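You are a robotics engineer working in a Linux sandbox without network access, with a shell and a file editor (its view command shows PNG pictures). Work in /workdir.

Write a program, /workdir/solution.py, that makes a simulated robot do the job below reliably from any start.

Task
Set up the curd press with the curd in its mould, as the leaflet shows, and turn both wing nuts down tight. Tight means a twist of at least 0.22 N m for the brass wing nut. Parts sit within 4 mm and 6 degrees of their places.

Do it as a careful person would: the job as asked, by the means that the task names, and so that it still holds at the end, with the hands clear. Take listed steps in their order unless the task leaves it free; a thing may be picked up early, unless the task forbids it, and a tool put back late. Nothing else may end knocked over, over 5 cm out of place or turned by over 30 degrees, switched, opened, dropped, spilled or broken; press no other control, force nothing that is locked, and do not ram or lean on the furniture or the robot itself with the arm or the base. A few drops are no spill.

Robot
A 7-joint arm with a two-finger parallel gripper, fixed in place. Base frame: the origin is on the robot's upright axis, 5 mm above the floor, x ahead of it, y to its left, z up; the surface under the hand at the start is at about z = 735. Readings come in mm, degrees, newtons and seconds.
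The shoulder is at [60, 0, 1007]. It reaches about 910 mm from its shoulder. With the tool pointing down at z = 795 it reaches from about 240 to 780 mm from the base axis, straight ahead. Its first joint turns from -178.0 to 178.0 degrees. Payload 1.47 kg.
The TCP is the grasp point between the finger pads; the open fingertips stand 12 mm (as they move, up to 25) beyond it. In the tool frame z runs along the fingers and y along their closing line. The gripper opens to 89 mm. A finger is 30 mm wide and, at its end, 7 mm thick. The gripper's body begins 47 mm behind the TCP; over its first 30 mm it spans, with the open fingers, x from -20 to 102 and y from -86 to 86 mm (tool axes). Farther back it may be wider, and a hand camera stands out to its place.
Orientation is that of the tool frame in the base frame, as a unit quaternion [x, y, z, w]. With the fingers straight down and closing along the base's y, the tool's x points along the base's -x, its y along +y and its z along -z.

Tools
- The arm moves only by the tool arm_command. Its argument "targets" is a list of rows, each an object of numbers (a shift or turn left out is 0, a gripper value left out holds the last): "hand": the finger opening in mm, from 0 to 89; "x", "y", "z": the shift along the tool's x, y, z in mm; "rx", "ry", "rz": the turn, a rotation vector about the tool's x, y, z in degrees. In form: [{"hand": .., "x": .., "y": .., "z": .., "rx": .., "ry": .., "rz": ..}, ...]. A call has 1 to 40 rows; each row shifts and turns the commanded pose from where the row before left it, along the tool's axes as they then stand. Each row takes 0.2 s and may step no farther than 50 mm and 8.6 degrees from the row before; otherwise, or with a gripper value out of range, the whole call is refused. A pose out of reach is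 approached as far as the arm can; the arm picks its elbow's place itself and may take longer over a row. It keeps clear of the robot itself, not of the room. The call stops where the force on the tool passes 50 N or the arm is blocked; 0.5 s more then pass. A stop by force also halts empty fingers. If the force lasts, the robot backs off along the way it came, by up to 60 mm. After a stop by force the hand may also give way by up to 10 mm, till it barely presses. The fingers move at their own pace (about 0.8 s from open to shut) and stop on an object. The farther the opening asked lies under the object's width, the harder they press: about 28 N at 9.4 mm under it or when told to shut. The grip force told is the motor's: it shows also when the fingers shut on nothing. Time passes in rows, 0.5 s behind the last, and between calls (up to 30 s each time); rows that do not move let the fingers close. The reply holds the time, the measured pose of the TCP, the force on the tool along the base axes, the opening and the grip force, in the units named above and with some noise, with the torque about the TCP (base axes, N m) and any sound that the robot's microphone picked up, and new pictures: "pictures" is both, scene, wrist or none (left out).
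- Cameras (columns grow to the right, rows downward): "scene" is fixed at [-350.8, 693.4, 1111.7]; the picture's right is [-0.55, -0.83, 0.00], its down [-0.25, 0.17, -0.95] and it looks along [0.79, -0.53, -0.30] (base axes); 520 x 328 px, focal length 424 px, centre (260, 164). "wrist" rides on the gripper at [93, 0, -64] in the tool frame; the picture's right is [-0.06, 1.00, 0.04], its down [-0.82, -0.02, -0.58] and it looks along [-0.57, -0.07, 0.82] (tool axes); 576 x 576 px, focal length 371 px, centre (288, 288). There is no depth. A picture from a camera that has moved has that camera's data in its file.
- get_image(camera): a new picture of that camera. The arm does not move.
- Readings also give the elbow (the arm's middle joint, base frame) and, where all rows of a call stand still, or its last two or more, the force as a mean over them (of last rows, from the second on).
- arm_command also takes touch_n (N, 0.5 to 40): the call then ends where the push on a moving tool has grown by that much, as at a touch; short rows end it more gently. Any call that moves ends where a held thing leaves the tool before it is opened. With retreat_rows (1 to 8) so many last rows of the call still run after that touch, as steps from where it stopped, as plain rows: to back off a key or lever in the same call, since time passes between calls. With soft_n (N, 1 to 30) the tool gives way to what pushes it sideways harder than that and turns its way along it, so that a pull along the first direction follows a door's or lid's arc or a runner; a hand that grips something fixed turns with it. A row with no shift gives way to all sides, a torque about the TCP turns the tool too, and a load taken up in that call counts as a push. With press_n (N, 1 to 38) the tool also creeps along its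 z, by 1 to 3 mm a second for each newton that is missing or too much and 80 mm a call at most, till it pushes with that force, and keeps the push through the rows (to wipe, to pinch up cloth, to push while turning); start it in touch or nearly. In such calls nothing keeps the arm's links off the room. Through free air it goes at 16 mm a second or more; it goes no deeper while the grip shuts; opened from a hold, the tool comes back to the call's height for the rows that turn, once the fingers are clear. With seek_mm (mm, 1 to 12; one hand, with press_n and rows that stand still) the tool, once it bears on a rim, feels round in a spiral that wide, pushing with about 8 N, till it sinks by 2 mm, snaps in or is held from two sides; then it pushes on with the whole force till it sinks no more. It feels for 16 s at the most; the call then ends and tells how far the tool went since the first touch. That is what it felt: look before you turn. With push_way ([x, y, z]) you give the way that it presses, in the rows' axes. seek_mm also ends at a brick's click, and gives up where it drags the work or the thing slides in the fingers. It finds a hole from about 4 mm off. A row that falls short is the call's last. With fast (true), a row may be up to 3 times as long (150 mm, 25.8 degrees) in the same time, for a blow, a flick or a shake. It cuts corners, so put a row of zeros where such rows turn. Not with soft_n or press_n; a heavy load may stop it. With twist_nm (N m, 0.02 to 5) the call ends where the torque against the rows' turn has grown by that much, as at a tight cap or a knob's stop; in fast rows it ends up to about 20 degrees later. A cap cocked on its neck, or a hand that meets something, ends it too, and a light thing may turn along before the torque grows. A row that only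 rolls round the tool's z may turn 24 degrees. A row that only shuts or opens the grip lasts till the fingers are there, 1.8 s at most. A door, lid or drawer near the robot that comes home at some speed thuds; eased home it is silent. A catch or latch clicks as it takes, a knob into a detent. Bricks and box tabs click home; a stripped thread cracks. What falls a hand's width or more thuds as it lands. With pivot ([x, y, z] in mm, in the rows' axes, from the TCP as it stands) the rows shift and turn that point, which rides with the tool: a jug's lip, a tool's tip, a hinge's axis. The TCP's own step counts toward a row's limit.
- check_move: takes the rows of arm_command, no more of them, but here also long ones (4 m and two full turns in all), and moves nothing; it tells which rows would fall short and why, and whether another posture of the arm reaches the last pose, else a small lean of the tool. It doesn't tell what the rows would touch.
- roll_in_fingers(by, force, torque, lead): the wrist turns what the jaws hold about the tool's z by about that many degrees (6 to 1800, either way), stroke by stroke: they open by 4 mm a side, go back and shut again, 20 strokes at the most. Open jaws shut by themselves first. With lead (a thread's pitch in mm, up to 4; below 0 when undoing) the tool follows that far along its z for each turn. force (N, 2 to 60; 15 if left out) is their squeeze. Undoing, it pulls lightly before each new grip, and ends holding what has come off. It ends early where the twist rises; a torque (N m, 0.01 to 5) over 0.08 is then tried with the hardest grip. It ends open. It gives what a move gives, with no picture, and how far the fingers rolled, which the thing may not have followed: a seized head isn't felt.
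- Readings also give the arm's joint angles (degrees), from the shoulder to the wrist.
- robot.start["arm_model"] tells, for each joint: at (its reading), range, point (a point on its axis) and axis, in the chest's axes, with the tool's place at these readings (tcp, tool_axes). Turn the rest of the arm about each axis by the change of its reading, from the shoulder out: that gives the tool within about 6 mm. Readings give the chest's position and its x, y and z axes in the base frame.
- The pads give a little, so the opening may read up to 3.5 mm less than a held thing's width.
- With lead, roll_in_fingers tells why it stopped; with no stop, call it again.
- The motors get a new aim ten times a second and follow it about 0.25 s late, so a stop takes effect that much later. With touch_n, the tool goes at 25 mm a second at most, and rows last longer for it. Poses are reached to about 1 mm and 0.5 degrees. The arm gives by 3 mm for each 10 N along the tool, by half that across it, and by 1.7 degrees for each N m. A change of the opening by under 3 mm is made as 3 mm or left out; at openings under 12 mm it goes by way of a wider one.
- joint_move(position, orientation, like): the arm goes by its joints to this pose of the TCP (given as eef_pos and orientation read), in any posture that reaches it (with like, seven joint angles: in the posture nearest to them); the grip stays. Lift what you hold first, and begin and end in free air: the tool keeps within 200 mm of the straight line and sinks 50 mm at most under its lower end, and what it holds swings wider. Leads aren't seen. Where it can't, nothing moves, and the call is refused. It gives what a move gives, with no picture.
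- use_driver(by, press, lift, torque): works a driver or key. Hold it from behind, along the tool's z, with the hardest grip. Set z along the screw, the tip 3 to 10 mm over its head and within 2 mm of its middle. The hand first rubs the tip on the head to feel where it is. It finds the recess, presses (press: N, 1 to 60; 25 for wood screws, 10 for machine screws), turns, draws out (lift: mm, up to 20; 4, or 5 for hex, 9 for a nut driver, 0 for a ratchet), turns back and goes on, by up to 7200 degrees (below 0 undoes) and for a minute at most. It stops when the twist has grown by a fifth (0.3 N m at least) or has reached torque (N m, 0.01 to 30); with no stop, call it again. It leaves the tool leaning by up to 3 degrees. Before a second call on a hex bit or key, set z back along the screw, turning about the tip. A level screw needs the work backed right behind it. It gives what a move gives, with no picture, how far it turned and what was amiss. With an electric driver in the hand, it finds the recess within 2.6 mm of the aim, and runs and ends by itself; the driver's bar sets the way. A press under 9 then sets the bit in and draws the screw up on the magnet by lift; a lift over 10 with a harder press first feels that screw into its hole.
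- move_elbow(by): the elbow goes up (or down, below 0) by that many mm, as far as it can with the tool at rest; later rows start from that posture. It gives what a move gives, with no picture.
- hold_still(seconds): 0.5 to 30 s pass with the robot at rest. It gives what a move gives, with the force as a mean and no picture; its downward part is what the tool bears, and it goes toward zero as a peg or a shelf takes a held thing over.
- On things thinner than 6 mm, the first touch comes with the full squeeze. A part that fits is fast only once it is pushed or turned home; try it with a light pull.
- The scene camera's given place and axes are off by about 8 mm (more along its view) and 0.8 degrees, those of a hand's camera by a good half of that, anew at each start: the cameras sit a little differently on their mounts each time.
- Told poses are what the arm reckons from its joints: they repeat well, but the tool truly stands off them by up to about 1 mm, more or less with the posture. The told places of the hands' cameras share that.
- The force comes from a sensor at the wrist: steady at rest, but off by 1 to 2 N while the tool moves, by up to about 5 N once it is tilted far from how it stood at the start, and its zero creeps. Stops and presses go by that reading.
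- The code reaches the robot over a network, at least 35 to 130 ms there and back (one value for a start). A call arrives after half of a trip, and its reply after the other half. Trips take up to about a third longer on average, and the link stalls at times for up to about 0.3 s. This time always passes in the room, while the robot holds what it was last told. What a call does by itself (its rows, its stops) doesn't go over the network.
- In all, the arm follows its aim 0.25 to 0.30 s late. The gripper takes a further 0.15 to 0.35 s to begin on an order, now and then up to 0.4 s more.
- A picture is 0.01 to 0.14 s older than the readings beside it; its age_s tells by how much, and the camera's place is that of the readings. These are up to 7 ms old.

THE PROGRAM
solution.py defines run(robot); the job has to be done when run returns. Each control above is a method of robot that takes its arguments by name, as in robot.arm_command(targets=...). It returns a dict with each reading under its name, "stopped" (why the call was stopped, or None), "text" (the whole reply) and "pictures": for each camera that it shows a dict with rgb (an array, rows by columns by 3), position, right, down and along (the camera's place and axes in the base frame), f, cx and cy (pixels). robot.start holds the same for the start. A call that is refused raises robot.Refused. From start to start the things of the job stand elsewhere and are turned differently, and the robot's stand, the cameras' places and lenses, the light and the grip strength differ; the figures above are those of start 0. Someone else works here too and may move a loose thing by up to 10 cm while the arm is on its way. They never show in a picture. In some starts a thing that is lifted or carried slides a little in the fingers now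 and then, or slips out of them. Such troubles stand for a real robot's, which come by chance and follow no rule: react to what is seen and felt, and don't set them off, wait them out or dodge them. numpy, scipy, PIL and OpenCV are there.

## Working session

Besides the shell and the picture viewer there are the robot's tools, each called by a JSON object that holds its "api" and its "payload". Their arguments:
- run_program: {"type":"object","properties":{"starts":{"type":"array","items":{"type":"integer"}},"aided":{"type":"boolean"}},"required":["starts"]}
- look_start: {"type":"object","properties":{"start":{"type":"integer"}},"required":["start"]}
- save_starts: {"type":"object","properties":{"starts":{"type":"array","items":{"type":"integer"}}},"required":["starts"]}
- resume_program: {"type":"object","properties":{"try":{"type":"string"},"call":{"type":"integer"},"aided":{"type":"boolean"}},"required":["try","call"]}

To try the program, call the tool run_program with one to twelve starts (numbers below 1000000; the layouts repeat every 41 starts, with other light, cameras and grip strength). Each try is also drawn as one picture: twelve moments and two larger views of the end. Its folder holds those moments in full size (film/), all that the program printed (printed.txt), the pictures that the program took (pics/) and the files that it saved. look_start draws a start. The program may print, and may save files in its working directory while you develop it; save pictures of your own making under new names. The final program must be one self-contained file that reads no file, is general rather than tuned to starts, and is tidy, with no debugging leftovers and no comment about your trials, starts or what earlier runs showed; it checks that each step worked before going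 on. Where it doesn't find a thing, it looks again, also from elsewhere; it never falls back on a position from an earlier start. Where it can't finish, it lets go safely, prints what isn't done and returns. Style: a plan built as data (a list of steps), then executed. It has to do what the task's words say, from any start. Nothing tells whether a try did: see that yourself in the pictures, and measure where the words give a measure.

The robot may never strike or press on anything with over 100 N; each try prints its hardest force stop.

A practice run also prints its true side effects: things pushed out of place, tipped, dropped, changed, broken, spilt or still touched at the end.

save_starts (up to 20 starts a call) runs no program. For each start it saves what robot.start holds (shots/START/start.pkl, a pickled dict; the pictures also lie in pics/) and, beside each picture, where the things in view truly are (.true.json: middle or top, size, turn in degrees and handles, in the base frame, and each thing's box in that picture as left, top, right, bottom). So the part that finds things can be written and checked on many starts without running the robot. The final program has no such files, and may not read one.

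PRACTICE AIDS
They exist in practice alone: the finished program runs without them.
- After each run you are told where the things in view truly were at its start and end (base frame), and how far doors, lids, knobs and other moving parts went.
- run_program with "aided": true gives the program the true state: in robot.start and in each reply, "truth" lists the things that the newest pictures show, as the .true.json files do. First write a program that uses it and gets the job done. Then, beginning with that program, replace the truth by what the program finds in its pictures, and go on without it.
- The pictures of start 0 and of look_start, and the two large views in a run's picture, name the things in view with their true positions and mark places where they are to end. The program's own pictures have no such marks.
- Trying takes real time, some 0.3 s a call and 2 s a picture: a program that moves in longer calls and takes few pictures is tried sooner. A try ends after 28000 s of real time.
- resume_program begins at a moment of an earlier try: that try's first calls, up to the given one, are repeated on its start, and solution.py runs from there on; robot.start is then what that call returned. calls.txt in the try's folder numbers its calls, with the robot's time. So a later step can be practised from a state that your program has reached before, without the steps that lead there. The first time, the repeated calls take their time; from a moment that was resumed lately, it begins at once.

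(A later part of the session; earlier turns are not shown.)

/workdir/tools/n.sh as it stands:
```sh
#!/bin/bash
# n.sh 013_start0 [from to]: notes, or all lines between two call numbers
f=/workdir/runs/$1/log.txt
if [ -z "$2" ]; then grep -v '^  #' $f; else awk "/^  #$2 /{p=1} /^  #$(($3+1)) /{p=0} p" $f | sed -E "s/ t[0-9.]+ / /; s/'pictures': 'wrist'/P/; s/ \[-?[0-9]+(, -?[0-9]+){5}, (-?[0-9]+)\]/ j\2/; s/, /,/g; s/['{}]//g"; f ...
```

```bash
cd /workdir && cat src/3_vision.py src/4_scene.py
```

```text
# ---------------------------------------------------------------- the hand camera

# Ranges of log(red / green), log(blue / green) and log(green), each less the table's.
COLOURS = {
    "table": ((-0.07, 0.05), (-0.14, 0.08), (-1.0, 0.7)),
    "wood": ((0.2, 0.65), (-1.3, -0.17), (-1.6, 0.7)),
    "brass": ((0.1, 0.6), (-4.0, -0.4), (-1.8, 0.9)),
    "cream": ((0.07, 0.24), (-0.55, -0.07), (-0.55, 1.0)),
    "white": ((0.04, 0.22), (-0.07, 0.25), (-0.5, 1.0)),
    "steel": ((0.055, 0.3), (-0.36, 0.2), (-1.9, 0.7)),
    "blue": ((-4.0, -0.2), (0.2, 1.5), (-1.8, 0.7)),
    "black": ((-4.0, 4.0), (-4.0, 4.0), (-6.0, -0.75)),
}


def tip_reach(gap):
    """How far the fingertips stand beyond the TCP; they swing on 55 mm links."""
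    return np.sqrt(55.0 ** 2 - (gap / 2 - 9) ** 2) - 30


def finger_solids(gap):
    """The fingers and their links as convex pieces in the tool frame."""
    tip, inner = tip_reach(gap), gap / 2
    pieces = [lattice((-15, 15), (inner, inner + 7), (tip - 16, tip)),
              lattice((-15, 15), (inner, inner + 13), (tip - 50, tip - 14)),
              np.vstack([lattice((-15, 15), (inner + 2, inner + 20), (tip - 42,)),
                         lattice((-15, 15), (min(inner, 25), inner + 48), (tip - 75,))])]
    return [piece * [1, side, 1] for piece in pieces for side in (-1, 1)]


def sample(image, pixels):
    """The image at fractional pixels of any array shape; zero outside the image."""
    grid = np.asarray(pixels, np.float32)
    values = cv2.remap(image, grid.reshape(len(grid), -1, 2), None, cv2.INTER_LINEAR)
    return values.reshape(grid.shape[:-1] + image.shape[2:])


def commonest(tones, guess):
    """The tone at the peak of the hue's density that lies nearest to the guess."""
    for width in (0.08, 0.06, 0.04, 0.03, 0.03):
        near = norm(tones[:, :2] - guess[:2]) < width
        if near.sum() > 200:
            guess = np.median(tones[near], axis=0)
    return guess


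@dataclass
class Camera:
    """What is learnt of the hand camera: how far it sits off its told place, and its tint."""
    correction: np.ndarray = field(default_factory=lambda: np.eye(4))
    table_tone: np.ndarray = None


class View:
    """One picture of the hand camera, with the pose of the tool."""

    def __init__(self, camera, picture, tool, gap):
        self.camera, self.tool, self.gap = camera, tool, gap
        self.rgb = np.ascontiguousarray(picture["rgb"], np.uint8)
        self.focal = picture["f"]
        self.centre = np.array([picture["cx"], picture["cy"]]) - 0.5
        axes = np.column_stack([picture[name] for name in ("right", "down", "along")])
        self.told = shift(*picture["position"]) @ turn(*rotation_vector(axes))
        self.log = np.log(self.rgb.astype(np.float32) + 6)
        self.tones = self.log[..., [0, 2, 1]] - self.log[..., 1:2] * np.float32([1, 1, 0])
        self._likeness = {}

    @property
    def pose(self):
        return self.told @ self.camera.correction

    def project(self, points):
        local = apply(inverse(self.pose), points)
        pixels = self.focal * local[..., :2] / np.maximum(local[..., 2:], 1) + self.centre
        return np.clip(pixels, -5000, 5000)

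    def shows(self, point):
        return bool((abs(self.project(point) - self.centre) < self.centre).all())

    def cover(self, solids, margin=0):
        """The mask of convex solids, grown by a margin in pixels."""
        mask = np.zeros(self.rgb.shape[:2], np.uint8)
        for solid in solids:
            hull = cv2.convexHull(np.round(self.project(solid) * 8).astype(np.int32))
            cv2.fillConvexPoly(mask, hull, 1, shift=3)
        return cv2.dilate(mask, np.ones((2 * margin + 1,) * 2, np.uint8))

    def fingers(self, margin):
        return self.cover([apply(self.tool, solid) for solid in finger_solids(self.gap)], margin)

    @cached_property
    def clear(self):
        """1 where the fingers don't hide the scene."""
        mask = 1 - self.fingers(5).astype(np.float32)
        return np.pad(mask[3:-3, 3:-3], 3)

    @cached_property
    def table_tone(self):
        return commonest(self.tones[::3, ::3].reshape(-1, 3), self.camera.table_tone)

    def likeness(self, colour):
        """For each pixel, from 0 to 1, how much it looks like that colour."""
        if colour not in self._likeness:
            tones = cv2.GaussianBlur(self.tones, (0, 0), 0.7) - np.float32(self.table_tone)
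            low, high = np.float32(COLOURS[colour]).T
            inside = np.minimum(tones - low, high - tones) / np.float32([0.04, 0.08, 0.3])
            self._likeness[colour] = np.clip(inside + 0.5, 0, 1).prod(axis=2)
        return self._likeness[colour]


def match_features(views):
    """Matched features: the told camera poses (n, 2, 4, 4) and the rays in them (n, 2, 3)."""
    sift = cv2.SIFT_create(700, contrastThreshold=0.02, enable_precise_upscale=True)
    found = []
    for view in views:
        grey = cv2.cvtColor(view.rgb, cv2.COLOR_RGB2GRAY)
        keys, descriptors = sift.detectAndCompute(grey, 1 - view.fingers(25))
        if len(keys) > 2:
            flat = (np.array([key.pt for key in keys]) - view.centre) / view.focal
            found.append((view.told, unit(np.c_[flat, np.ones(len(flat))]), descriptors))
    poses, rays = [], []
    for (pose_a, rays_a, a), (pose_b, rays_b, b) in itertools.combinations(found, 2):
        for best, second in cv2.BFMatcher().knnMatch(a, b, k=2):
            if best.distance < 0.75 * second.distance:
                poses.append((pose_a, pose_b))
                rays.append((rays_a[best.queryIdx], rays_b[best.trainIdx]))
    if len(poses) < 50:
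        raise Trouble("the hand camera's pictures have too little in common")
    return np.array(poses), np.array(rays)


def calibrate(camera, views):
    """Find how the camera truly sits on the hand. Gives the points that were seen twice."""
    def correction(x):
        return shift(*x[:3]) @ turn(*x[3:])

    def sightlines(x, chosen):
        true = poses[chosen] @ correction(x)
        return true[..., :3, 3], np.einsum("nkij,nkj->nki", true[..., :3, :3], rays[chosen])

    def misses(x, chosen):
        starts, ways = sightlines(x, chosen)
        normals = np.cross((starts[:, 1] - starts[:, 0])[:, None], ways)
        return views[0].focal * (normals[:, 0] * ways[:, 1]).sum(1) / (norm(norm(normals)) + 1e-6)

    poses, rays = match_features(views)
    x, everything, usual = np.zeros(6), slice(None), np.repeat([8.0, 1.0], 3)
    for limit in (12, 4, 1.5):
        chosen = abs(misses(x, everything)) < limit
        x = least_squares(lambda y: np.r_[misses(y, chosen), y / usual], x,
                          loss="soft_l1", f_scale=limit / 5).x
    camera.correction = correction(x)

    starts, ways = sightlines(x, abs(misses(x, everything)) < 1)
    normal = np.cross(ways[:, 0], ways[:, 1])
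    depth = (np.cross(starts[:, 1] - starts[:, 0], ways[:, 1]) * normal).sum(1)
    depth /= norm(normal) ** 2 + 1e-12
    return (starts[:, 0] + ways[:, 0] * depth[:, None])[(norm(normal) > 0.15) & (depth > 100)]


def outline(view, solids, spacing=4.0):
    """Points on the outline that convex solids make in a view, and its outward normals there."""
    flats = [view.project(solid).astype(np.float32) for solid in solids]
    orders = [cv2.convexHull(flat, returnPoints=False)[:, 0] for flat in flats]
    hulls = [flat[order] for flat, order in zip(flats, orders)]
    sides = [np.roll(hull, -1, axis=0) - hull for hull in hulls]
    outward = [unit(side[:, ::-1] * [1, -1]) for side in sides]
    points, normals = [], []
    for k, solid in enumerate(solids):
        ends = np.r_[0, np.cumsum(norm(sides[k]))]
        count = int(np.clip(ends[-1] / spacing, 24, 160))
        place = np.interp((np.arange(count) + 0.5) / count * ends[-1], ends, np.arange(len(ends)))
        index = np.minimum(place.astype(int), len(sides[k]) - 1)
        share = (place - index)[:, None]
        corners = solid[orders[k]]
        here = corners[index] * (1 - share) + np.roll(corners, -1, axis=0)[index] * share
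        pixels, bare = view.project(here), np.ones(count, bool)
        for other in set(range(len(solids))) - {k}:
            bare &= ((pixels[:, None] - hulls[other]) * outward[other]).sum(2).max(1) > 1.5
        points.append(here[bare])
        normals.append(outward[k][index][bare])
    return np.vstack(points), np.vstack(normals)


def rim_normals(view, rim):
    pixels = view.project(rim)
    return unit((np.roll(pixels, -1, axis=0) - np.roll(pixels, 1, axis=0))[:, ::-1] * [1, -1])


def find_edges(view, clear, points, normals, reach, colour=None):
    """How many pixels along its normal each point's edge lies, and how sure that is.

    With a colour, edges that have it on their inner side alone count most.
    """
    offsets = np.arange(-np.ceil(reach) - 3, np.ceil(reach) + 3.1, 0.5)
    lines = view.project(points)[:, None] + offsets[:, None] * normals[:, None]
    profile = sample(view.rgb.astype(np.float32), lines)
    strength = norm(profile[:, 8:-4] - profile[:, 4:-8])
    strength /= 25 + np.median(profile[..., 1], axis=1, keepdims=True)
    merit = np.minimum(strength, 0.25) + 0.3 * strength
    if colour:
        like = sample(view.likeness(colour), lines)
        merit *= np.clip(like[:, :-12] - like[:, 12:], 0.05, 1)
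    seen = sample(clear, lines) > 0.99
    merit *= seen[:, :-12] * seen[:, 12:] * np.exp(-0.7 * (offsets[6:-6] / reach) ** 2)
    rows = np.arange(len(points))[:, None]
    best = merit.argmax(axis=1)[:, None]
    around = np.clip(best + np.arange(-3, 4), 0, merit.shape[1] - 1)
    peak = strength[rows, around]
    peak = np.maximum(peak - 0.6 * peak.max(axis=1, keepdims=True), 1e-9)
    found = (peak * offsets[6:-6][around]).sum(1) / peak.sum(1)
    return found, np.minimum(merit[rows, best][:, 0] / 0.2, 1) * seen[:, len(offsets) // 2]


def fit(shape, pose, scale, views, masks, freedom, axes=np.eye(4), reaches=(8, 4, 2, 2)):
    """Move a shape till its edges lie on those in the views. Gives its pose and scale.

    The freedom tells how far it may be off: three shifts and three turns in the given axes,
    and the scale in percent. Masks, one for each view, are 0 where it is hidden.
    """
    free = np.flatnonzero(freedom)
    stiffness = 1 / np.asarray(freedom, float)[free]
    pivot = moved_to(axes, apply(pose, shape.points.mean(axis=0) * scale))

    def change(x):
        grown = np.diag([1 + x[6] / 100] * 3 + [1])
        return pivot @ shift(*x[:3]) @ turn(*x[3:6]) @ grown @ inverse(pivot)

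    x = np.zeros(7)
    for reach in reaches:
        placed = change(x) @ pose
        nudges = [change(x + 0.1 * np.eye(7)[k]) @ inverse(change(x)) for k in free]
        slopes, errors, weights = [], [], []
        for view, mask in zip(views, masks):
            solids = [apply(placed, solid * scale) for solid in shape.solids]
            edges = [(*outline(view, solids), shape.colour)]
            for rim in (apply(placed, rim * scale) for rim in shape.rims):
                edges.append((rim, rim_normals(view, rim), None))
            for points, normals, colour in edges:
                error, weight = find_edges(view, mask, points, normals, reach, colour)
                moved = view.project(np.array([apply(nudge, points) for nudge in nudges]))
                slopes.append(((moved - view.project(points)) * normals).sum(2).T / 0.1)
                errors.append(error)
                weights.append(weight)
        slopes, errors, weights = np.vstack(slopes), np.hstack(errors), np.hstack(weights)
        step = np.zeros(len(free))
        for width in (reach, reach / 2, reach / 3, reach / 4):
            weighted = slopes.T * weights / (1 + ((errors - slopes @ step) / width) ** 2)
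            step = np.linalg.solve(weighted @ slopes + np.diag(stiffness ** 2),
                                   weighted @ errors - stiffness ** 2 * x[free])
        x[free] += step
    growth = 1 + x[6] / 100
    return change(x) @ pose @ np.diag([1 / growth] * 3 + [1]), scale * growth


def agreement(shape, pose, scale, views, masks):
    """The share of the outline with the shape's colour inside and not outside; None if unseen."""
    shares = []
    for view, mask in zip(views, masks):
        points, normals = outline(view, [apply(pose, solid * scale) for solid in shape.solids])
        lines = view.project(points)[:, None] + np.array([[-2.0], [3.0]]) * normals[:, None]
        seen = (sample(mask, lines) > 0.99).all(axis=1)
        if seen.mean() > (0.2 if shape in (BASE, BAR) else 0.4):
            like = sample(view.likeness(shape.colour), lines)[seen]
            shares.append(like[:, 0] * (1 - like[:, 1]))
    return np.hstack(shares).mean() if shares else None


def evidence(views, colour, grid, masks, unseen=0.0):
    """How much of a colour the views show, on average, at each point of a grid."""
    total, count = 0.01 * unseen, 0.01
    for view, mask in zip(views, masks):
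        pixels = view.project(grid)
        seen = sample(mask, pixels)
        total, count = total + seen * sample(view.likeness(colour), pixels), count + seen
    return total / count


def level_grid(frame, half_x, half_y, cell):
    """A grid of points in a frame's xy plane; columns run along x."""
    x, y = np.meshgrid(np.arange(-half_x, half_x, cell), np.arange(-half_y, half_y, cell))
    return apply(frame, np.dstack([x, y, np.zeros_like(x)]))


def footprint_kernel(solids, cell):
    """A filter that answers to the solids, seen from above, on a bare background."""
    half = int(norm(np.vstack(solids)[:, :2]).max() / cell) + 7
    body = np.zeros((2 * half + 1,) * 2, np.uint8)
    for solid in solids:
        hull = cv2.convexHull(np.round((solid[:, :2] / cell + half) * 8).astype(np.int32))
        cv2.fillConvexPoly(body, hull, 1, shift=3)
    away = cv2.distanceTransform(1 - body, cv2.DIST_L2, 3)
    band = (away > 1) & (away < 6)
    return np.float32(body / body.sum() - band / band.sum())


def likeliest_places(solids, attitudes, shown, grid, count):
    """The poses at which the solids' footprint best matches what is shown on a level grid."""
    cell = norm(grid[0, 1] - grid[0, 0])
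    to_grid = turn(z=-azimuth(grid[0, 1] - grid[0, 0]))
    best, which = np.full(shown.shape, -1.0), np.zeros(shown.shape, int)
    for k, attitude in enumerate(attitudes):
        kernel = footprint_kernel([apply(to_grid @ attitude, solid) for solid in solids], cell)
        answer = cv2.filter2D(shown, -1, kernel, borderType=cv2.BORDER_CONSTANT)
        best, which = np.maximum(best, answer), np.where(answer > best, k, which)
    places = []
    while len(places) < count and best.max() > 0.15:
        peak = np.unravel_index(best.argmax(), best.shape)
        places.append(shift(*grid[peak]) @ attitudes[which[peak]])
        best[norm(grid - grid[peak]) < 30] = -1
    return places
# ---------------------------------------------------------------- the scene

@dataclass(eq=False)
class Thing:
    shape: Shape
    pose: np.ndarray
    scale: float

    @property
    def solids(self):
        return [apply(self.pose, solid * self.scale) for solid in self.shape.solids]

    @property
    def points(self):
        return apply(self.pose, self.shape.points * self.scale)

    @property
    def middle(self):
        points = self.shape.points
        return apply(self.pose, (points.min(axis=0) + points.max(axis=0)) / 2 * self.scale)

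    @property
    def foot(self):
        return self.points[:, 2].min()


def panel(corner, across, up, spacing=20):
    """Points that fill a parallelogram."""
    steps = [np.linspace(0, 1, int(norm(side) / spacing) + 2) for side in (across, up)]
    return corner + lattice(*steps, (0,))[:, :2] @ np.array([across, up])


class Scene:
    """Where things are, as far as the pictures have shown."""

    def __init__(self, camera):
        self.camera = camera
        self.table = shift(300, 0, NOMINAL_TABLE_Z)  # its middle; x points away from the robot
        self.base = None
        self.loose, self.fitted = [], []
        self.leaflet, self.furniture = [], np.zeros((0, 3))
        self.places = self.bareness = None

    @property
    def level(self):
        return self.table[2, 3]

    @property
    def scale(self):
        return self.base.scale if self.base else 1.0

    @property
    def things(self):
        return [self.base] + self.fitted + self.loose if self.base else []

    def learn_tint(self, views):
        """The table is the greenest large surface within reach."""
        grid = level_grid(shift(z=self.level), 800, 800, 10)
        within = abs(norm(grid[..., :2]) - 600) < 200
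        tones = np.vstack([sample(view.tones, view.project(grid))
                           [within & (sample(view.clear, view.project(grid)) > 0.99)]
                           for view in views])
        tones = tones[tones[:, 2] > np.median(tones[:, 2]) - 0.7]
        redness = tones[:, 0] + 0.3 * tones[:, 1]
        greenest = tones[redness < np.percentile(redness, 15)]
        self.camera.table_tone = commonest(tones, np.median(greenest, axis=0))

    def find_table(self, views):
        grid = level_grid(shift(300, 0, self.level), 1100, 1300, 10)
        shown = evidence(views, "table", grid, [view.clear for view in views])
        shown *= np.interp(norm(grid[..., :2]), (750, 1150), (1, 0.2))  # a wall may look alike
        attitudes = [turn(z=yaw) for yaw in np.arange(0, 180, 1.5)]
        places = likeliest_places(TABLE.solids, attitudes, shown, grid, 1)
        if not places:
            raise Trouble("the table is not to be seen")
        self.table = places[0] @ turn(z=0 if places[0][:2, 0] @ places[0][:2, 3] > 0 else 180)

    def find_furniture(self, views, points):
        """Mark the wall, the counter on the right and the leaflet as things to keep off."""
        back_right = apply(self.table, (290, -540, 0))
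        panels = [panel(back_right, 1080 * self.table[:3, 1], 400 * UP, 30),
                  panel(back_right, -700 * self.table[:3, 0], 185 * UP)]
        local = apply(inverse(self.table), points)
        points = points[(abs(local - (0, 0, 175)) < (280, 530, 125)).all(axis=1)]
        if len(points) >= 20:
            corner, across, slope = self.find_leaflet(views, points)
            panels.append(panel(corner, across, slope, 15))
            self.leaflet = [panel(corner, across, slope, 1000)]
            for share, end in itertools.product(np.linspace(0.1, 1, 10), (corner, corner + across)):
                panels.append(np.linspace(end + share * slope, end + share * slope * (1, 1, 0), 14))
        self.furniture = np.vstack(panels)

    def find_leaflet(self, views, points):
        """A lower corner and the two sides of the sloping sheet that most of the points lie on."""
        triples = np.random.default_rng(0).choice(points, (300, 3))
        normals = unit(np.cross(triples[:, 1] - triples[:, 0], triples[:, 2] - triples[:, 0]))
        near = abs(((points - triples[:, :1]) * normals[:, None]).sum(2)) < 4
        sheet = points[near[(near.sum(1) * norm(normals[:, :2]).round()).argmax()]]
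        middle = sheet.mean(axis=0)
        normal = np.linalg.svd(sheet - middle, full_matrices=False)[2][2]
        across = unit(np.cross(UP, normal))
        slope = np.cross(normal, across)
        middle -= slope * (middle[2] - self.level) / slope[2]
        ends = []
        for way in (-across, across):  # each end is where some view shows the table instead
            steps = np.percentile((sheet - middle) @ way, 97) + np.arange(0, 200, 4)
            grid = middle + steps[:, None, None] * way + np.arange(10, 60, 5)[:, None] * slope
            bare = np.max([evidence([view], "table", grid, [view.clear]).mean(1)
                           for view in views], axis=0) > 0.6
            ends.append(middle + way * steps[np.r_[bare[:-1], True].argmax()])
        return ends[0], ends[1] - ends[0], slope * LEAFLET_ASPECT * norm(ends[1] - ends[0])

    def find_bare_places(self, views):
        """Note how far each place on the table is from its edges and from unknown things."""
        grid = level_grid(self.table, 280, 530, 10)
        bare = evidence(views, "table", grid, self.masks(views), unseen=1) > 0.25
        bare = cv2.morphologyEx(np.uint8(bare), cv2.MORPH_CLOSE, np.ones((3, 3)))
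        away = cv2.distanceTransform(np.pad(bare, 1), cv2.DIST_L2, 3)[1:-1, 1:-1]
        self.places, self.bareness = grid.reshape(-1, 3), 10 * away.ravel()

    def obstacles(self, without=()):
        """Points on everything that stands on or by the table."""
        return np.vstack([self.furniture] + [
            apply(thing.pose, np.vstack(thing.shape.solids + thing.shape.skin) * thing.scale)
            for thing in self.things if thing not in without])

    def masks(self, views, thing=None):
        """For each view, 0 where a known thing hides this one (or, without one, anything)."""
        masks = []
        for view in views:
            solids = list(self.leaflet) if thing is None else []
            for other in self.things:
                if thing is None or other is not thing and self.in_front(other, thing, view):
                    solids += other.solids
            masks.append(view.clear * (1 - view.cover(solids, 2)))
        return masks

    @staticmethod
    def in_front(one, other, view):
        if abs(one.foot - other.foot) > 8 or norm((one.middle - other.middle)[:2]) < 15:
            return one.foot > other.foot
        eye = origin(view.pose)
        return norm((one.middle - eye)[:2]) < norm((other.middle - eye)[:2])

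    def match(self, thing, views):
        """How well the views show the thing at its pose; None if they don't show that place."""
        return agreement(thing.shape, thing.pose, thing.scale, views, self.masks(views, thing))

    def presence(self, thing, views):
        """The share of the thing's place in the views that has its colour."""
        covers = [view.cover(thing.solids) * mask for view, mask in zip(views, self.masks(views, thing))]
        coloured = [cover * view.likeness(thing.shape.colour) for view, cover in zip(views, covers)]
        return np.sum(coloured) / max(np.sum(covers), 1)

    def refine(self, thing, views, freedom, **options):
        thing.pose, thing.scale = fit(thing.shape, thing.pose, thing.scale, views,
                                      self.masks(views, thing), freedom, **options)

    def candidates(self, shape, rest, level, views, masks):
        """The likeliest places for a part that lies turned by rest on a level surface."""
        model = Thing(shape, turn(x=rest), self.scale)
        centred = shift(*-model.middle) @ model.pose
        height = level - self.level + model.middle[2] - model.foot
        grid = level_grid(raised(self.table, height), 300, 540, 5 if shape is BASE else 2.5)
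        yaws = np.arange(0, 360 if rest % 180 else shape.period or 1, 5 if shape.rims else 15)
        covered = 1 - evidence(views, "table", grid, masks, unseen=1)
        coloured = cv2.morphologyEx(evidence(views, shape.colour, grid, masks), cv2.MORPH_CLOSE,
                                    np.ones((19, 19) if shape is MOULD else (1, 1)))  # dark inside
        shown = covered * coloured
        places = likeliest_places([solid * self.scale for solid in shape.solids],
                                  [turn(z=yaw) @ centred for yaw in yaws], shown, grid, 3)
        return [Thing(shape, place, self.scale) for place in places]

    def find(self, shape, views):
        """The thing of this shape, not yet known, that the views show best; or None."""
        masks, best, best_match = self.masks(views), None, 0.45
        for rest in shape.rests:
            for thing in self.candidates(shape, rest, self.level, views, masks):
                seen = [view for view in views if view.shows(thing.middle)]
                if not seen:
                    continue
                self.refine(thing, seen, [10, 10, 3, 0, 0, 10, 0], reaches=(10, 6, 3, 2))
                match = self.match(thing, seen) or 0
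                if match > best_match:
                    best, best_match = thing, match
        return best

    def take_stock(self, views):
        """Forget the loose parts that the views show to be gone, and find the missing ones."""
        for thing in list(self.loose):
            match = self.match(thing, views)
            if match is not None and match < 0.35:
                self.loose.remove(thing)
        known = [thing.shape for thing in self.things]
        for shape in LOOSE_PARTS:
            if shape in known:
                known.remove(shape)
            elif thing := self.find(shape, views):
                self.loose.append(thing)

    def track(self, thing, views):
        """Measure a loose thing anew. False if the last view doesn't show it about where it was."""
        supports = self.level + self.scale * np.array([0, SLATE_TOP, BASE_TOP])
        for rise, reaches in ((3, (20, 14, 8, 4, 2)), (0, (4, 2, 2))):
            misses = supports - thing.foot
            thing.pose = raised(thing.pose, misses[abs(misses).argmin()])
            self.refine(thing, views, [6, 6, rise, 0, 0, 10, 0], reaches=reaches)
        return (self.match(thing, views[-1:]) or 0) > 0.45
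```

```bash
cd /workdir && cat src/5_arm.py src/6_planning.py dev/hook.py
```

```text
# ---------------------------------------------------------------- the arm

# The joint angles that plans may use: clear of the limits, the elbow up and never straight.
JOINT_RANGES = np.array([(-120, 150), (-80, 105), (-1, 1), (34, 170), (-100, 100), (-85, 165),
                         (-165, 165)])


def hand_pose(heading, lean=0.0):
    """Fingers down, with the camera's side towards the heading and the tips leaning that way."""
    return turn(z=heading) @ turn(x=180) @ turn(y=lean)


class Linkage:
    """The arm's kinematics, from the model that the robot tells."""

    def __init__(self, start):
        model = start["arm_model"]
        chest, tool = shift(*start["chest position"]), shift(*model["tcp"])
        chest[:3, :3] = np.transpose(start["chest axes"])
        tool[:3, :3] = np.transpose(model["tool_axes"])
        self.angles, self.tool = np.array(model["at"]), chest @ turn_exactly(tool)
        self.points = apply(chest, model["point"])
        self.axes = unit(np.array(model["axis"]) @ chest[:3, :3].T)
        self.twists = np.zeros((7, 4, 4))
        self.twists[:, :3, :3] = np.cross(np.eye(3), self.axes[:, None])
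        self.twists[:, :3, 3] = np.cross(self.points, self.axes)

    def bearing(self, point):
        return azimuth(point - self.points[0])

    def distance(self, point):
        return norm((point - self.points[0])[..., :2])

    def forward(self, joints):
        """The tool's pose, and a point and the axis of each joint."""
        angles = np.radians(joints - self.angles)[:, None, None]
        steps = np.eye(4) + np.sin(angles) * self.twists
        steps += (1 - np.cos(angles)) * (self.twists @ self.twists)
        chain = np.array(list(itertools.accumulate(steps, np.matmul)))
        points = np.einsum("nij,nj->ni", chain[:, :3, :3], self.points) + chain[:, :3, 3]
        return chain[-1] @ self.tool, points, np.einsum("nij,nj->ni", chain[:, :3, :3], self.axes)

    def posture(self, pose):
        """The joint angles that reach a pose with the elbow up; None if there are none."""
        bearing = self.bearing(apply(pose, (0, 0, -250)))
        local = turn(z=-bearing) @ pose
        lean = np.degrees(np.arctan2(local[0, 2], -local[2, 2]))
        roll = azimuth((turn(y=lean) @ local)[:3, 0])
        joints, free = np.array([bearing, 15, 0, 105, 0, 60 - lean, -roll]), [0, 1, 3, 4, 5, 6]
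        for _ in range(20):
            tool, points, axes = self.forward(joints)
            error = np.r_[origin(pose) - origin(tool), 5 * rotation_vector(pose @ inverse(tool))]
            if norm(error) < 0.5:
                joints = wrap(joints)
                return joints if (joints == np.clip(joints, *JOINT_RANGES.T)).all() else None
            slopes = np.c_[np.radians(np.cross(axes, origin(tool) - points)), 5 * axes][free]
            step = np.linalg.solve(slopes @ slopes.T + 0.02 * np.eye(6), slopes @ error)
            joints[free] += step * min(1, 25 / abs(step).max())
        return None


class Arm:
    """The robot's controls, with its latest readings."""

    def __init__(self, robot, camera):
        self.robot, self.camera = robot, camera
        self.read(robot.start)
        self.mount = inverse(self.tool) @ self.view.told

    def read(self, reply):
        self.tool = shift(*reply["eef_pos"])
        self.tool[:3, :3] = Rotation.from_quat(reply["orientation"]).as_matrix()
        self.joints, self.gap = np.array(reply["joint angles"]), reply["finger_gap"]
        self.squeeze = reply["finger_force"]
        self.force = np.array(reply.get("mean force", reply["force"]))
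        self.twist, self.stopped = reply["wrist_torque"][2], reply.get("stopped")
        picture = reply["pictures"].get("wrist")
        self.view = picture and View(self.camera, picture, self.tool, self.gap)

    def command(self, rows, **options):
        """Run rows of arm_command. True if nothing stopped them."""
        self.read(self.robot.arm_command(targets=rows, **options))
        return not self.stopped

    def rows_to(self, pose, step):
        """Rows that lead straight to a pose."""
        change = inverse(self.tool) @ pose
        rotation = rotation_vector(change)
        count = int(np.clip(np.ceil(max(norm(origin(change)) / step, norm(rotation) / 8)), 1, 38))
        rows = []
        for k in range(count):
            way = apply(turn(*(-rotation * k / count)), origin(change) / count)
            values = np.r_[way, rotation / count].tolist()
            rows.append(dict(zip(("x", "y", "z", "rx", "ry", "rz"), values)))
        return rows

    def move(self, pose, step=25, **options):
        return self.command(self.rows_to(pose, step), **options)

    def settle(self, pose, **options):
        """Take up what the arm still stands off a pose."""
        return self.command(self.rows_to(pose, 5) + [{"x": 0.0}] * 2, **options)

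    def swing(self, pose, joints):
        orientation = Rotation.from_matrix(pose[:3, :3]).as_quat()
        self.read(self.robot.joint_move(position=origin(pose).tolist(),
                                        orientation=orientation.tolist(), like=joints.tolist()))
        return not self.stopped

    def fingers(self, opening, **options):
        self.command([{"hand": float(np.clip(opening, 0, 89))}] + [{"x": 0.0}] * 3, **options)

    def look(self):
        self.command([{"x": 0.0}], pictures="wrist")
        return self.view
# ---------------------------------------------------------------- planning

HOVER = 85.0  # how far over a grasp the hand stops to look
HAND_BODY = [np.vstack([lattice((-25, 25), (-52, 52), (-47,)),
                        lattice((-37, 37), (-52, 52), (-90, -150))]),
             lattice((-55, -30), (-17, 17), (-125, -85)),
             np.vstack([lattice((78, 112), (-18, 18), (-80, -44)),
                        lattice((30, 45), (-18, 18), (-130, -100))]),
             np.vstack([circle(44, z, count=12) for z in (-150, -290)])]
LINKS = [(1, 3, 65), (3, 5, 50), (5, 6, 50)]  # from joint, to joint, radius


@lru_cache(maxsize=None)
def hand_solids(gap):
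    knuckles = lattice((-15, 15), np.array([-1, 1]) * (50 + 0.42 * gap), (-63, -44))
    return finger_solids(gap) + [knuckles] + HAND_BODY


class Space:
    """The room that the arm has among the obstacles, with its fingers opened so far."""

    def __init__(self, linkage, scene, gap, load=(), without=()):
        self.linkage, self.level, self.obstacles = linkage, scene.level, scene.obstacles(without)
        solids = hand_solids(round(gap)) + list(load)
        planes = [np.unique(ConvexHull(solid).equations.round(3), axis=0) for solid in solids]
        self.planes, self.firsts = np.vstack(planes), np.cumsum([0, *map(len, planes[:-1])])
        self.body = np.vstack(hand_solids(round(gap))[-5:])
        self.corners = np.vstack(solids)

    def clearance(self, joints, reaching_down=False):
        """The distance to the nearest obstacle. Fingers that reach down may near the table."""
        tool, points, _ = self.linkage.forward(joints)
        least = apply(tool, self.body if reaching_down else self.corners)[:, 2].min() - self.level
        local = apply(inverse(tool), self.obstacles)
        local = local[(abs(local - (0, 0, -110)) < (170, 170, 240)).all(axis=1)]
        if len(local):
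            heights = local @ self.planes[:, :3].T + self.planes[:, 3]
            least = min(least, np.maximum.reduceat(heights, self.firsts, axis=1).min())
        for first, second, radius in LINKS:
            lowest, link = points[[first, second], 2].min() - radius, points[second] - points[first]
            offsets = self.obstacles[self.obstacles[:, 2] > lowest - 50] - points[first]
            offsets -= np.clip(offsets @ link / (link @ link), 0, 1)[:, None] * link
            least = min(least, lowest - self.level, norm(offsets).min(initial=1e3) - radius)
        return least

    def along(self, postures):
        """The least clearance on a way that goes by the joints from posture to posture."""
        return min(self.clearance(joints) for start, end in zip(postures, postures[1:])
                   for joints in np.linspace(start, end, 2 + int(
                       (abs(end - start) / (2, 2, 4, 3, 5, 5, 10)).max())))

    def descent(self, pose, height):
        """The least clearance on the way down to a pose, and how strained the arm is there."""
        postures = []
        for lift in np.linspace(0, height, 2 + int(height / 45)):
            postures.append(self.linkage.posture(raised(pose, lift)))
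            if postures[-1] is None:
                return -np.inf, np.inf
        strain = (abs(postures[0][4]) / 8 + abs(postures[0][6]) / 40
                  + np.ptp(postures, axis=0)[4] / 2 + max(0, 50 - np.min(postures, axis=0)[3]) / 2)
        return min(self.clearance(joints, True) for joints in postures), strain

    def over(self, pose, height):
        """A pose within reach that lies over the given one, this high above the table at least."""
        inward = -direction(self.linkage.bearing(origin(pose)))
        for pull in range(0, 300, 30):
            waypoint = shift(*pull * inward) @ raised(pose, max(0, self.level + height - pose[2, 3]))
            if self.linkage.posture(waypoint) is not None:
                return waypoint
        return None

    def route(self, start, joints, goal):
        """The poses on the lowest clear way to a goal."""
        if self.linkage.posture(goal) is None:
            raise Trouble("a place is out of reach")
        enough = min(30, self.clearance(joints) - 3, self.clearance(self.linkage.posture(goal)) - 3)
        best, best_clearance = None, min(5, enough)
        for height in (0, 200, 290, 370, 450):
            stops = [self.over(end, height) for end in (start, goal)
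                     if end[2, 3] < self.level + height - 10]
            stops = [stop for stop in stops if stop is not None] + [goal]
            clearance = self.along([joints] + [self.linkage.posture(stop) for stop in stops])
            if clearance >= enough:
                return stops
            if clearance > best_clearance:
                best, best_clearance = stops, clearance
        if best is None:
            raise Trouble("the arm has no clear way")
        return best


@dataclass(eq=False)
class Grasp:
    grip: Grip
    pose: np.ndarray
    opening: float
    square: bool  # the fingers lie along the part's axis, so that it can be fitted
    cost: float


def grasps(thing):
    """All the ways to put the fingers round a thing, whatever stands near it."""
    scale, foot, lying = thing.scale, thing.foot, tilt(thing.pose) > 45
    for grip in GRIPS[thing.shape]:
        width, opening = grip.width * scale, min(89, grip.width * scale + grip.room)
        tip = tip_reach(width)
        tips = lattice((-15, 15), (-opening / 2 - 7, opening / 2 + 7), (tip,))
        for heading in grip.headings:
            frame = (thing.pose @ shift(grip.along * scale, 0, grip.height * scale)
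                     @ hand_pose(heading) @ shift(y=grip.aside * scale) @ turn(x=grip.cant))
            if abs(frame[2, 1]) > 0.2:
                continue
            contacts = apply(frame, [(0, -width / 2, 0), (0, width / 2, 0)])
            cants = (0, -10, 10, -16, 16) if thing.shape.period else (0,)
            for pitch, cant in itertools.product(range(-180, 180, 5), cants):
                pose = frame @ turn(y=pitch) @ turn(x=cant)
                lean = np.degrees(np.arccos(np.clip(-pose[2, 2], -1, 1)))
                if lean > 61 or grip.aside and pitch:
                    continue
                pose = pose @ shift(z=grip.depth + min(abs(pitch), 30) / 10 - tip)
                lowest = apply(pose, tips)[:, 2].min()
                pose = raised(pose, max(0, foot + grip.floor * scale * (not lying) + 2 - lowest))
                on_pads = apply(inverse(pose), contacts)
                if abs(on_pads[:, 0]).max() > 12 or on_pads[:, 2].max() > tip - 2.5 + abs(cant) / 2.5:
                    continue
                square = grip is GRIPS[thing.shape][0] and not (pitch or cant or lying)
                rights_it = abs(pitch) <= (30 if lying else 60) and abs(grip.cant) < 45
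                cost = 0 if square else 100 if rights_it else 200
                yield Grasp(grip, pose, opening, square,
                            cost + lean * (not square) / 2 + 2 * abs(cant) + abs(grip.cant) // 10)


def crowding(clearance):
    return np.interp(clearance, (2, 6, 12, 30), (120, 40, 12, 0), left=np.inf)


def best_grasp(linkage, scene, thing):
    """The grasp that brings the thing nearest to being fitted, with the most room; or None."""
    best, spaces = None, {}
    for grasp in sorted(grasps(thing), key=lambda grasp: grasp.cost):
        if best and grasp.cost >= best.cost:
            break
        if grasp.grip not in spaces:
            spaces[grasp.grip] = Space(linkage, scene, grasp.opening, without=[thing])
        clearance, strain = spaces[grasp.grip].descent(grasp.pose, HOVER)
        grasp.cost += crowding(clearance) + strain
        if grasp.cost < (best.cost if best else np.inf):
            best = grasp
    return best


def free_places(linkage, scene, radius):
    """Places on the table for a thing of that radius, the roomiest and handiest first."""
    room = cKDTree(scene.obstacles()[:, :2]).query(scene.places[:, :2])[0]
    room = np.minimum(room, scene.bareness + 10) - radius
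    merit = np.minimum(room, 80) - np.maximum(abs(linkage.distance(scene.places) - 500) - 40, 0) / 4
    merit[room < 15] = -np.inf
    places = []
    while len(places) < 6 and merit.max() > -np.inf:
        places.append(np.r_[scene.places[merit.argmax(), :2], scene.level])
        merit[norm(scene.places - places[-1]) < 60] = -np.inf
    return places


def best_rest(linkage, scene, held, attitude, opening):
    """Where to set a held thing down for a better grasp: upright, or else as it lay before."""
    space = Space(linkage, scene, opening, held.solids)
    best, best_cost = None, np.inf
    for rank, place in enumerate(free_places(linkage, scene, held.shape.points[:, 1].max())):
        for resting, quarter in itertools.product((np.eye(4), attitude), (0, 90, -90, 45, -45, 150)):
            closing = azimuth((resting @ inverse(held.pose))[:3, 1])
            thing = Thing(held.shape, turn(z=linkage.bearing(place) - 90 + quarter - closing)
                          @ resting, held.scale)
            thing.pose = shift(*place - (*thing.middle[:2], thing.foot)) @ thing.pose
            if cKDTree(scene.places[scene.bareness < 20]).query(thing.points)[0].min() < 15:
                continue
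            clearance, strain = space.descent(thing.pose @ inverse(held.pose), HOVER)
            cost = 4 * rank + crowding(clearance - 5) + strain
            if cost + (100 if tilt(resting) > 45 else 0) < best_cost:
                grasp = best_grasp(linkage, scene, thing)
                if grasp and cost + grasp.cost < best_cost:
                    best, best_cost = thing, cost + grasp.cost
    if best is None:
        raise Trouble(f"there is no room to set the {held.shape.name} down")
    return best


def best_delivery(linkage, scene, held, seat, height, opening):
    """The tool's pose, with the most room, that brings a held thing down onto its seat."""
    space = Space(linkage, scene, opening, without=scene.fitted)
    poses = [seat @ turn(z=yaw) @ inverse(held.pose)
             for yaw in range(0, 360, 180 if held.shape is BAR else 10)]
    descents = [space.descent(pose, height) for pose in poses]
    costs = [crowding(clearance) + strain for clearance, strain in descents]
    if min(costs) == np.inf:
        raise Trouble(f"the hand can't bring the {held.shape.name} to its place")
    return poses[np.argmin(costs)]


# ---- development hook (not part of the final program)
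import pickle as _pk, time as _tm, traceback as _tb
_log = open('log.txt', 'w')
def print(*a):
    _log.write(' '.join(str(x) for x in a) + '\n'); _log.flush()
class _Rec:
    def __init__(s, r):
        s._r = r; s.start = r.start; s.Refused = r.Refused; s._n = 0; s._f = open('rec.pkl', 'wb'); s._put('start', {}, r.start); s.truth = r.start.get('truth')
    def _put(s, name, kw, rep):
        d = dict(rep); d['pictures'] = {c: {k: (v if k != 'rgb' else int(v.astype(np.int64).sum())) for k, v in p.items()} for c, p in rep.get('pictures', {}).items()}
        _pk.dump((name, kw, d), s._f); s._f.flush()
    def __getattr__(s, name):
        f = getattr(s._r, name)
        def call(**kw):
            rep = f(**kw); s._n += 1; s._put(name, kw, rep); s.truth = rep.get('truth')
            if 'eef_pos' in rep:
                o = {k: v for k, v in kw.items() if k not in ('targets', 'position', 'orientation', 'like')}
                x = {k: v for k, v in rep.items() if 'sound' in k or 'heard' in k or 'went' in k}
                print(f"  #{s._n} {name[0]} t{rep['time']}", rep['eef_pos'], 'F', rep.get('mean force', rep['force']), 'Tz', rep['wrist_torque'][2], 'gap', rep['finger_gap'], rep['finger_force'], [int(j) for j in rep['joint angles']], o or '', (rep['stopped'] or '').split(';')[0].replace('the force on the tool changed by as much as was asked', 'TOUCH'), x or '')
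            return rep
        return call
_TN={'press base':'curd press base','drip dish':'steel drip dish','mould':'white mould','curd':'round curd','follower':'blue follower disc','pusher block':'wooden pusher block','pressure bar':'pressure bar','spacer':'black spacer','wing nut':'brass wing nut'}
np.set_printoptions(precision=1,suppress=True,linewidth=200)
_notes=open('notes.pkl','wb')
def _err(r,th):
    ts=[t for t in (r.truth or []) if t['name']==_TN[th.shape.name]]
    if not ts: return ''
    t=min(ts,key=lambda t:norm(th.middle-t['centre'])); e=th.middle-t['centre']; e[2]=th.foot-t['foot_top_z'][0]
    return f"ERR {e} yaw {wrap(2*(azimuth(th.pose[:3,0])-t['yaw']))/2*bool(th.shape.period):.1f} truetilt {t['tilt']}"
def note(h,text,thing=None):
    r=h.arm.robot; o=''
    if thing: o=f"{thing.shape.name} {thing.middle} foot {thing.foot-h.scene.level:.1f} tilt {tilt(thing.pose):.0f} s {thing.scale:.3f} "+_err(r,thing)
    elif h.held:
        H=h.held; o='held '+_err(r,Thing(H.shape,h.arm.tool@H.pose,H.scale))
        if h.arm.view:
            p=h.bias@H.pose if text=='gripped' else h.seen_in_hand(h.arm.view)
            o+=f" seen {Thing(H.shape,p,H.scale).middle-H.middle} {rotation_vector(p@inverse(H.pose))[1]:.1f}"
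    print(f'N#{r._n}',text,o)
    f=lambda t:t and (t.shape.name,t.pose,t.scale); S=h.scene
    _pk.dump(dict(n=r._n,text=text,thing=f(thing),held=f(h.held),base=f(S.base),loose=[f(t) for t in S.loose],fitted=[f(t) for t in S.fitted],table=S.table,leaflet=S.leaflet,cam=(S.camera.correction,S.camera.table_tone)),_notes); _notes.flush()
_run = run
def run(robot):
    try: _run(_Rec(robot))
    except Exception:
        print('CRASH', _tb.format_exc()); raise
    print('cpu', _tm.process_time())
```

```bash
cd /workdir && sed -i 's/print(.CRASH., _tb.format_exc()); raise/print("CRASH", _tb.format_exc())/' dev/hook.py && tools/n.sh 014_start20 | tail -48
```

```text
N#216 left -0.2 held ERR [-0.8 0.7 -0.1]
N#221 fitted match 0.660 0.786 spacer [503.1 -76.2 929.] foot 170.7 ERR [0.1 0.8 0.8]
== fit the wing nut
N#226 tracked wing nut [476.5 -418.9 757.8] foot 0.0 tilt 90 s 1.023 ERR [0.5 0.1 0.1] yaw -2.3 truetilt 90
N#231 gripped held ERR [0.5 -0.2 0.2] yaw -1.5 truetilt 90 seen [0.1 0. -1.6] -11.6
N#235 over rest held ERR [-0.2 0.3 -0.3] yaw -1.3 truetilt 90
N#244 tracked wing nut [388.8 327.2 757.8] foot 0.0 tilt 90 s 1.023 ERR [-0.2 0.2 5.1] yaw -0.8 truetilt 90
N#249 gripped held ERR [0.4 0.6 5.1] yaw -0.2 truetilt 90 seen [-0.2 -0. -0.6] 6.2
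N#253 over rest held ERR [0.3 -0.1 0.4] yaw -11.8
N#262 tracked wing nut [486.3 -321.5 760.9] foot 0.0 ERR [-0.7 0.5 0.1] yaw -0.3
N#267 gripped held ERR [0.3 0.4 0.] yaw -0.2 seen [0.3 -0. 1.] -6.3
N#270 over seat held ERR [0.4 0. 0.7] yaw -0.8 seen [0. -0. -0.2] -1.0
N#272 gate held ERR [-0.7 0.3 0.2] yaw -0.8 truetilt 1 seen [0.1 -0. 0.3] -1.4
N#273 caught 9.1 held ERR [-0.5 0.5 0.3] yaw -0.8 truetilt 1
N#274 left -1.3 held ERR [0.2 0.5 -0.1] yaw -0.7
N#351 fitted match 0.146 0.622 wing nut [329.5 -82.3 933.8] foot 172.8 ERR [0.5 2.7 -12.] yaw -11.3
== fit the wing nut
N#356 tracked wing nut [380.1 -338.9 757.8] foot 0.0 tilt 90 s 1.023 ERR [0.1 0.1 0.1] yaw -0.9 truetilt 90
N#361 gripped held ERR [0.1 0.2 -0.] yaw -1.0 truetilt 90 seen [0. 0. -1.2] -10.3
N#363 over rest held ERR [0.3 -0.3 0.6] yaw -0.9 truetilt 90
fit the wing nut: the wing nut wasn't taken: it isn't where it was
== fit the wing nut
N#390 tracked wing nut [359. -445.8 757.8] foot 0.0 tilt 90 s 1.023 ERR [0. 0.2 5.1] yaw 1.0 truetilt 90
N#395 gripped held ERR [0. 0.2 5.1] yaw 1.1 truetilt 90 seen [-0.3 0. -0.1] 7.2
N#399 over rest held ERR [-0.1 -0.5 1.2] yaw 10.9 truetilt 2
N#408 tracked wing nut [359.2 -444.2 760.9] foot 0.0 ERR [0.2 0.8 0.1] yaw -0.6
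N#413 gripped held ERR [0.2 0.9 0.] yaw -0.7 seen [0.3 0. 2.] -6.5
N#416 over seat held ERR [-1.2 0.5 0.2] yaw 0.1 truetilt 1 seen [-0.1 0. -1.] -0.6
N#418 gate held ERR [-0.6 1. 0.8] yaw 0.1 truetilt 1 seen [0. 0. -0.1] -0.9
N#419 left -5.6 held ERR [-1.1 0.5 0.5] yaw 0.1 truetilt 1
fit the wing nut: the wing nut didn't come to rest on its seat
== fit the wing nut
N#423 over rest held ERR [-0.1 0.7 0.6] yaw 0.2 truetilt 1
N#432 tracked wing nut [361.1 -446. 760.9] foot 0.0 ERR [0.1 0. 0.1] yaw 0.2
N#437 gripped held ERR [0.4 0.1 0.] yaw -0.1 seen [0. 0. 0.7] -0.8
N#440 over seat held ERR [-0.3 0.6 0.4] yaw 0.2 truetilt 1 seen [0.3 -0. 0.3] -5.9
N#442 gate held ERR [-0.7 0.6 0.4] yaw 0.2 truetilt 1 seen [0.3 -0. 0.4] -6.1
N#443 left -5.4 held ERR [-0.4 0.6 -0.2] yaw 0.1
fit the wing nut: the wing nut didn't come to rest on its seat
== fit the wing nut
N#447 over rest held ERR [-0.7 0.6 0.1] yaw 0.1
N#456 tracked wing nut [360.2 -445.5 760.9] foot 0.0 ERR [0.2 0.5 0.1] yaw 0.3
N#461 gripped held ERR [-0.3 0.2 0.1] yaw 0.3 truetilt 1 seen [0.2 0. 0.6] -5.6
N#464 over seat held ERR [-0.4 0.3 0.5] truetilt 1 seen [0.1 -0. 0.2] -0.9
N#466 gate held ERR [-0.7 0.6 0.6] yaw 0.4 truetilt 1 seen [0.1 0. 0.7] -1.5
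N#467 left -5.1 held ERR [-0.6 0.2 0.1] yaw -0.1 truetilt 1
fit the wing nut: the wing nut didn't come to rest on its seat
cpu 41.440
```

```bash
cd /workdir && tools/n.sh 014_start2 | tail -62
```

```text
N#149 left 0.1 held ERR [-0.5 0.8 -0.4]
N#154 fitted match 0.672 0.932 follower [538.4 227.8 865.7] foot 97.4 ERR [0.4 -0.2 0.4]
== fit the pusher block
N#161 tracked pusher block [506.3 38.4 772.6] foot 0.0 ERR [-0.7 -0.6 0.]
N#166 gripped held ERR [-0.8 0.6 -0.] seen [-0. 0. 0.] -0.1
N#170 over seat held ERR [-0.9 0.5 -0.8] seen [0.2 0. -0.] 1.2
N#172 gate held ERR [-1.4 0.3 -0.9] seen [0.1 -0. 0.1] 0.4
N#173 left 0.3 held ERR [-1.1 0.1 -0.2]
N#178 fitted match 0.554 0.981 pusher block [539.7 227.5 882.3] foot 109.7 ERR [-0.3 -0.5 0.7]
== fit the pressure bar
N#185 tracked pressure bar [758.5 6.5 757.6] foot 0.0 ERR [-0.5 -0.5 0.] yaw 0.1
N#190 gripped held ERR [0. 0.4 -0.1] yaw 0.3 seen [0. -0. 0.6] 1.1
N#195 over seat held ERR [-0.1 -0.7 -0.5] yaw 0.2 seen [-0. -0. 0.4] -0.1
N#197 gate held ERR [0.7 -0.7 -0.9] yaw 0.5 truetilt 1 seen [-0. -0. 0.4] -0.5
N#198 left 0.0 held ERR [0.1 -0.7 0.1] yaw 0.5
N#203 fitted match 0.608 0.961 pressure bar [535. 228.2 915.5] foot 157.9 ERR [0. -0.8 -1.1] yaw 0.2
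== fit the spacer
N#209 tracked spacer [700.3 -60.9 757.6] foot 0.0 ERR [-0.7 0.1 0.]
N#214 gripped held ERR [-0.6 1. -0.] seen [0. -0. 0.4] -0.6
N#219 over seat held ERR [0.2 -0.1 -0.] seen [-0. 0. -0.1] -1.6
N#221 gate held ERR [-0.6 0.3 -0.2] truetilt 1 seen [0. -0. 0.2] -1.1
N#222 caught 37.7 held ERR [-0.3 -0.2 0.] truetilt 1
N#223 left -5.3 held ERR [-0.3 0.8 -0.] truetilt 2
N#228 fitted match 0.624 0.784 spacer [604.2 168.3 929.4] foot 171.8 ERR [0.2 -0.7 0.8] truetilt 5
== fit the spacer
N#235 tracked spacer [726.6 -201.9 757.6] foot 0.0 ERR [-0.4 0.1 0.]
N#240 gripped held ERR [-0.1 0.3 -1.] seen [-0. -0. -0.] -1.3
N#245 over seat held ERR [-0.3 -0.3 -0.8] truetilt 1 seen [-0. -0. -0.] -0.1
N#247 gate held ERR [0. 0.6 -0.5] seen [-0. 0. -0.1] -0.6
N#248 left 0.4 held ERR [-0.2 0.1 -0.2]
N#253 fitted match 0.645 0.797 spacer [468.4 288.7 936.] foot 178.4 ERR [0.4 -0.3 0.4]
== fit the wing nut
N#260 tracked wing nut [629.6 -3.8 757.1] foot 0.0 tilt 90 s 1.069 ERR [-0.4 -0.8 0.] yaw 1.0 truetilt 90
N#265 gripped held ERR [0.5 0.2 -0.1] yaw 0.1 truetilt 90 seen [0.1 -0. -1.2] -12.1
N#269 over rest held ERR [0.1 -0.1 0.1] yaw -0.1 truetilt 91
N#278 tracked wing nut [304.8 400.8 757.1] foot 0.0 tilt 90 s 1.069 ERR [-0.2 0.8 4.] yaw 1.6 truetilt 90
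N#283 gripped held ERR [-1.6 1.5 5.1] yaw -0.4 truetilt 90 seen [-0.2 -0. 0.1] 6.5
fit the wing nut: it found no way there; nothing moved
== fit the wing nut
fit the wing nut: it found no way there; nothing moved
== fit the wing nut
N#287 over rest held ERR [0.5 -0.2 -0.1] yaw 14.4 truetilt 1
N#300 tracked wing nut [349.8 362.5 760.3] foot 0.0 ERR [-0.2 -0.5 0.] yaw 0.3
N#305 gripped held ERR [-0.7 -0.2 0.1] yaw -0.5 seen [0.4 -0. 2.] -8.6
N#310 over seat held ERR [-1. -0.3 -0.2] yaw 0.1 truetilt 1 seen [0. -0. -0.1] -0.2
N#312 gate held ERR [-1.4 0.5 -0.1] yaw 0.1 truetilt 1 seen [-0. 0. -0.2] -0.0
N#313 caught 9.4 held ERR [-1.2 0.1 -0.9] yaw 0.3 truetilt 1
N#314 left -0.8 held ERR [-1.2 -0.3 -1.2] yaw 0.1
N#391 fitted match 0.153 0.568 wing nut [601.1 169.1 947.4] foot 187.0 ERR [-1.9 1.1 -6.] yaw -30.9
== fit the wing nut
N#396 tracked wing nut [843.2 34. 757.1] foot 0.0 tilt 90 s 1.069 ERR [0.2 0. 0.] yaw -0.4 truetilt 90
fit the wing nut: the wing nut wasn't taken: the fingers didn't shut on its width
== fit the wing nut
N#412 tracked wing nut [838.1 42.3 757.1] foot 0.0 tilt 90 s 1.069 ERR [-0.9 0.3 6.] yaw -0.7 truetilt 121
fit the wing nut: the wing nut wasn't taken: the fingers didn't shut on its width
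== fit the wing nut
N#428 tracked wing nut [834.1 50.5 757.1] foot 0.0 tilt 90 s 1.069 ERR [-0.9 -0.5 6.] yaw -1.1 truetilt 121
fit the wing nut: the wing nut wasn't taken: the fingers didn't shut on its width
== fit the wing nut
N#444 tracked wing nut [829.3 57.4 757.1] foot 0.0 tilt 90 s 1.069 ERR [-0.7 -0.6 6.] yaw -3.1 truetilt 121
fit the wing nut: the wing nut wasn't taken: the fingers didn't shut on its width
cpu 39.536
```

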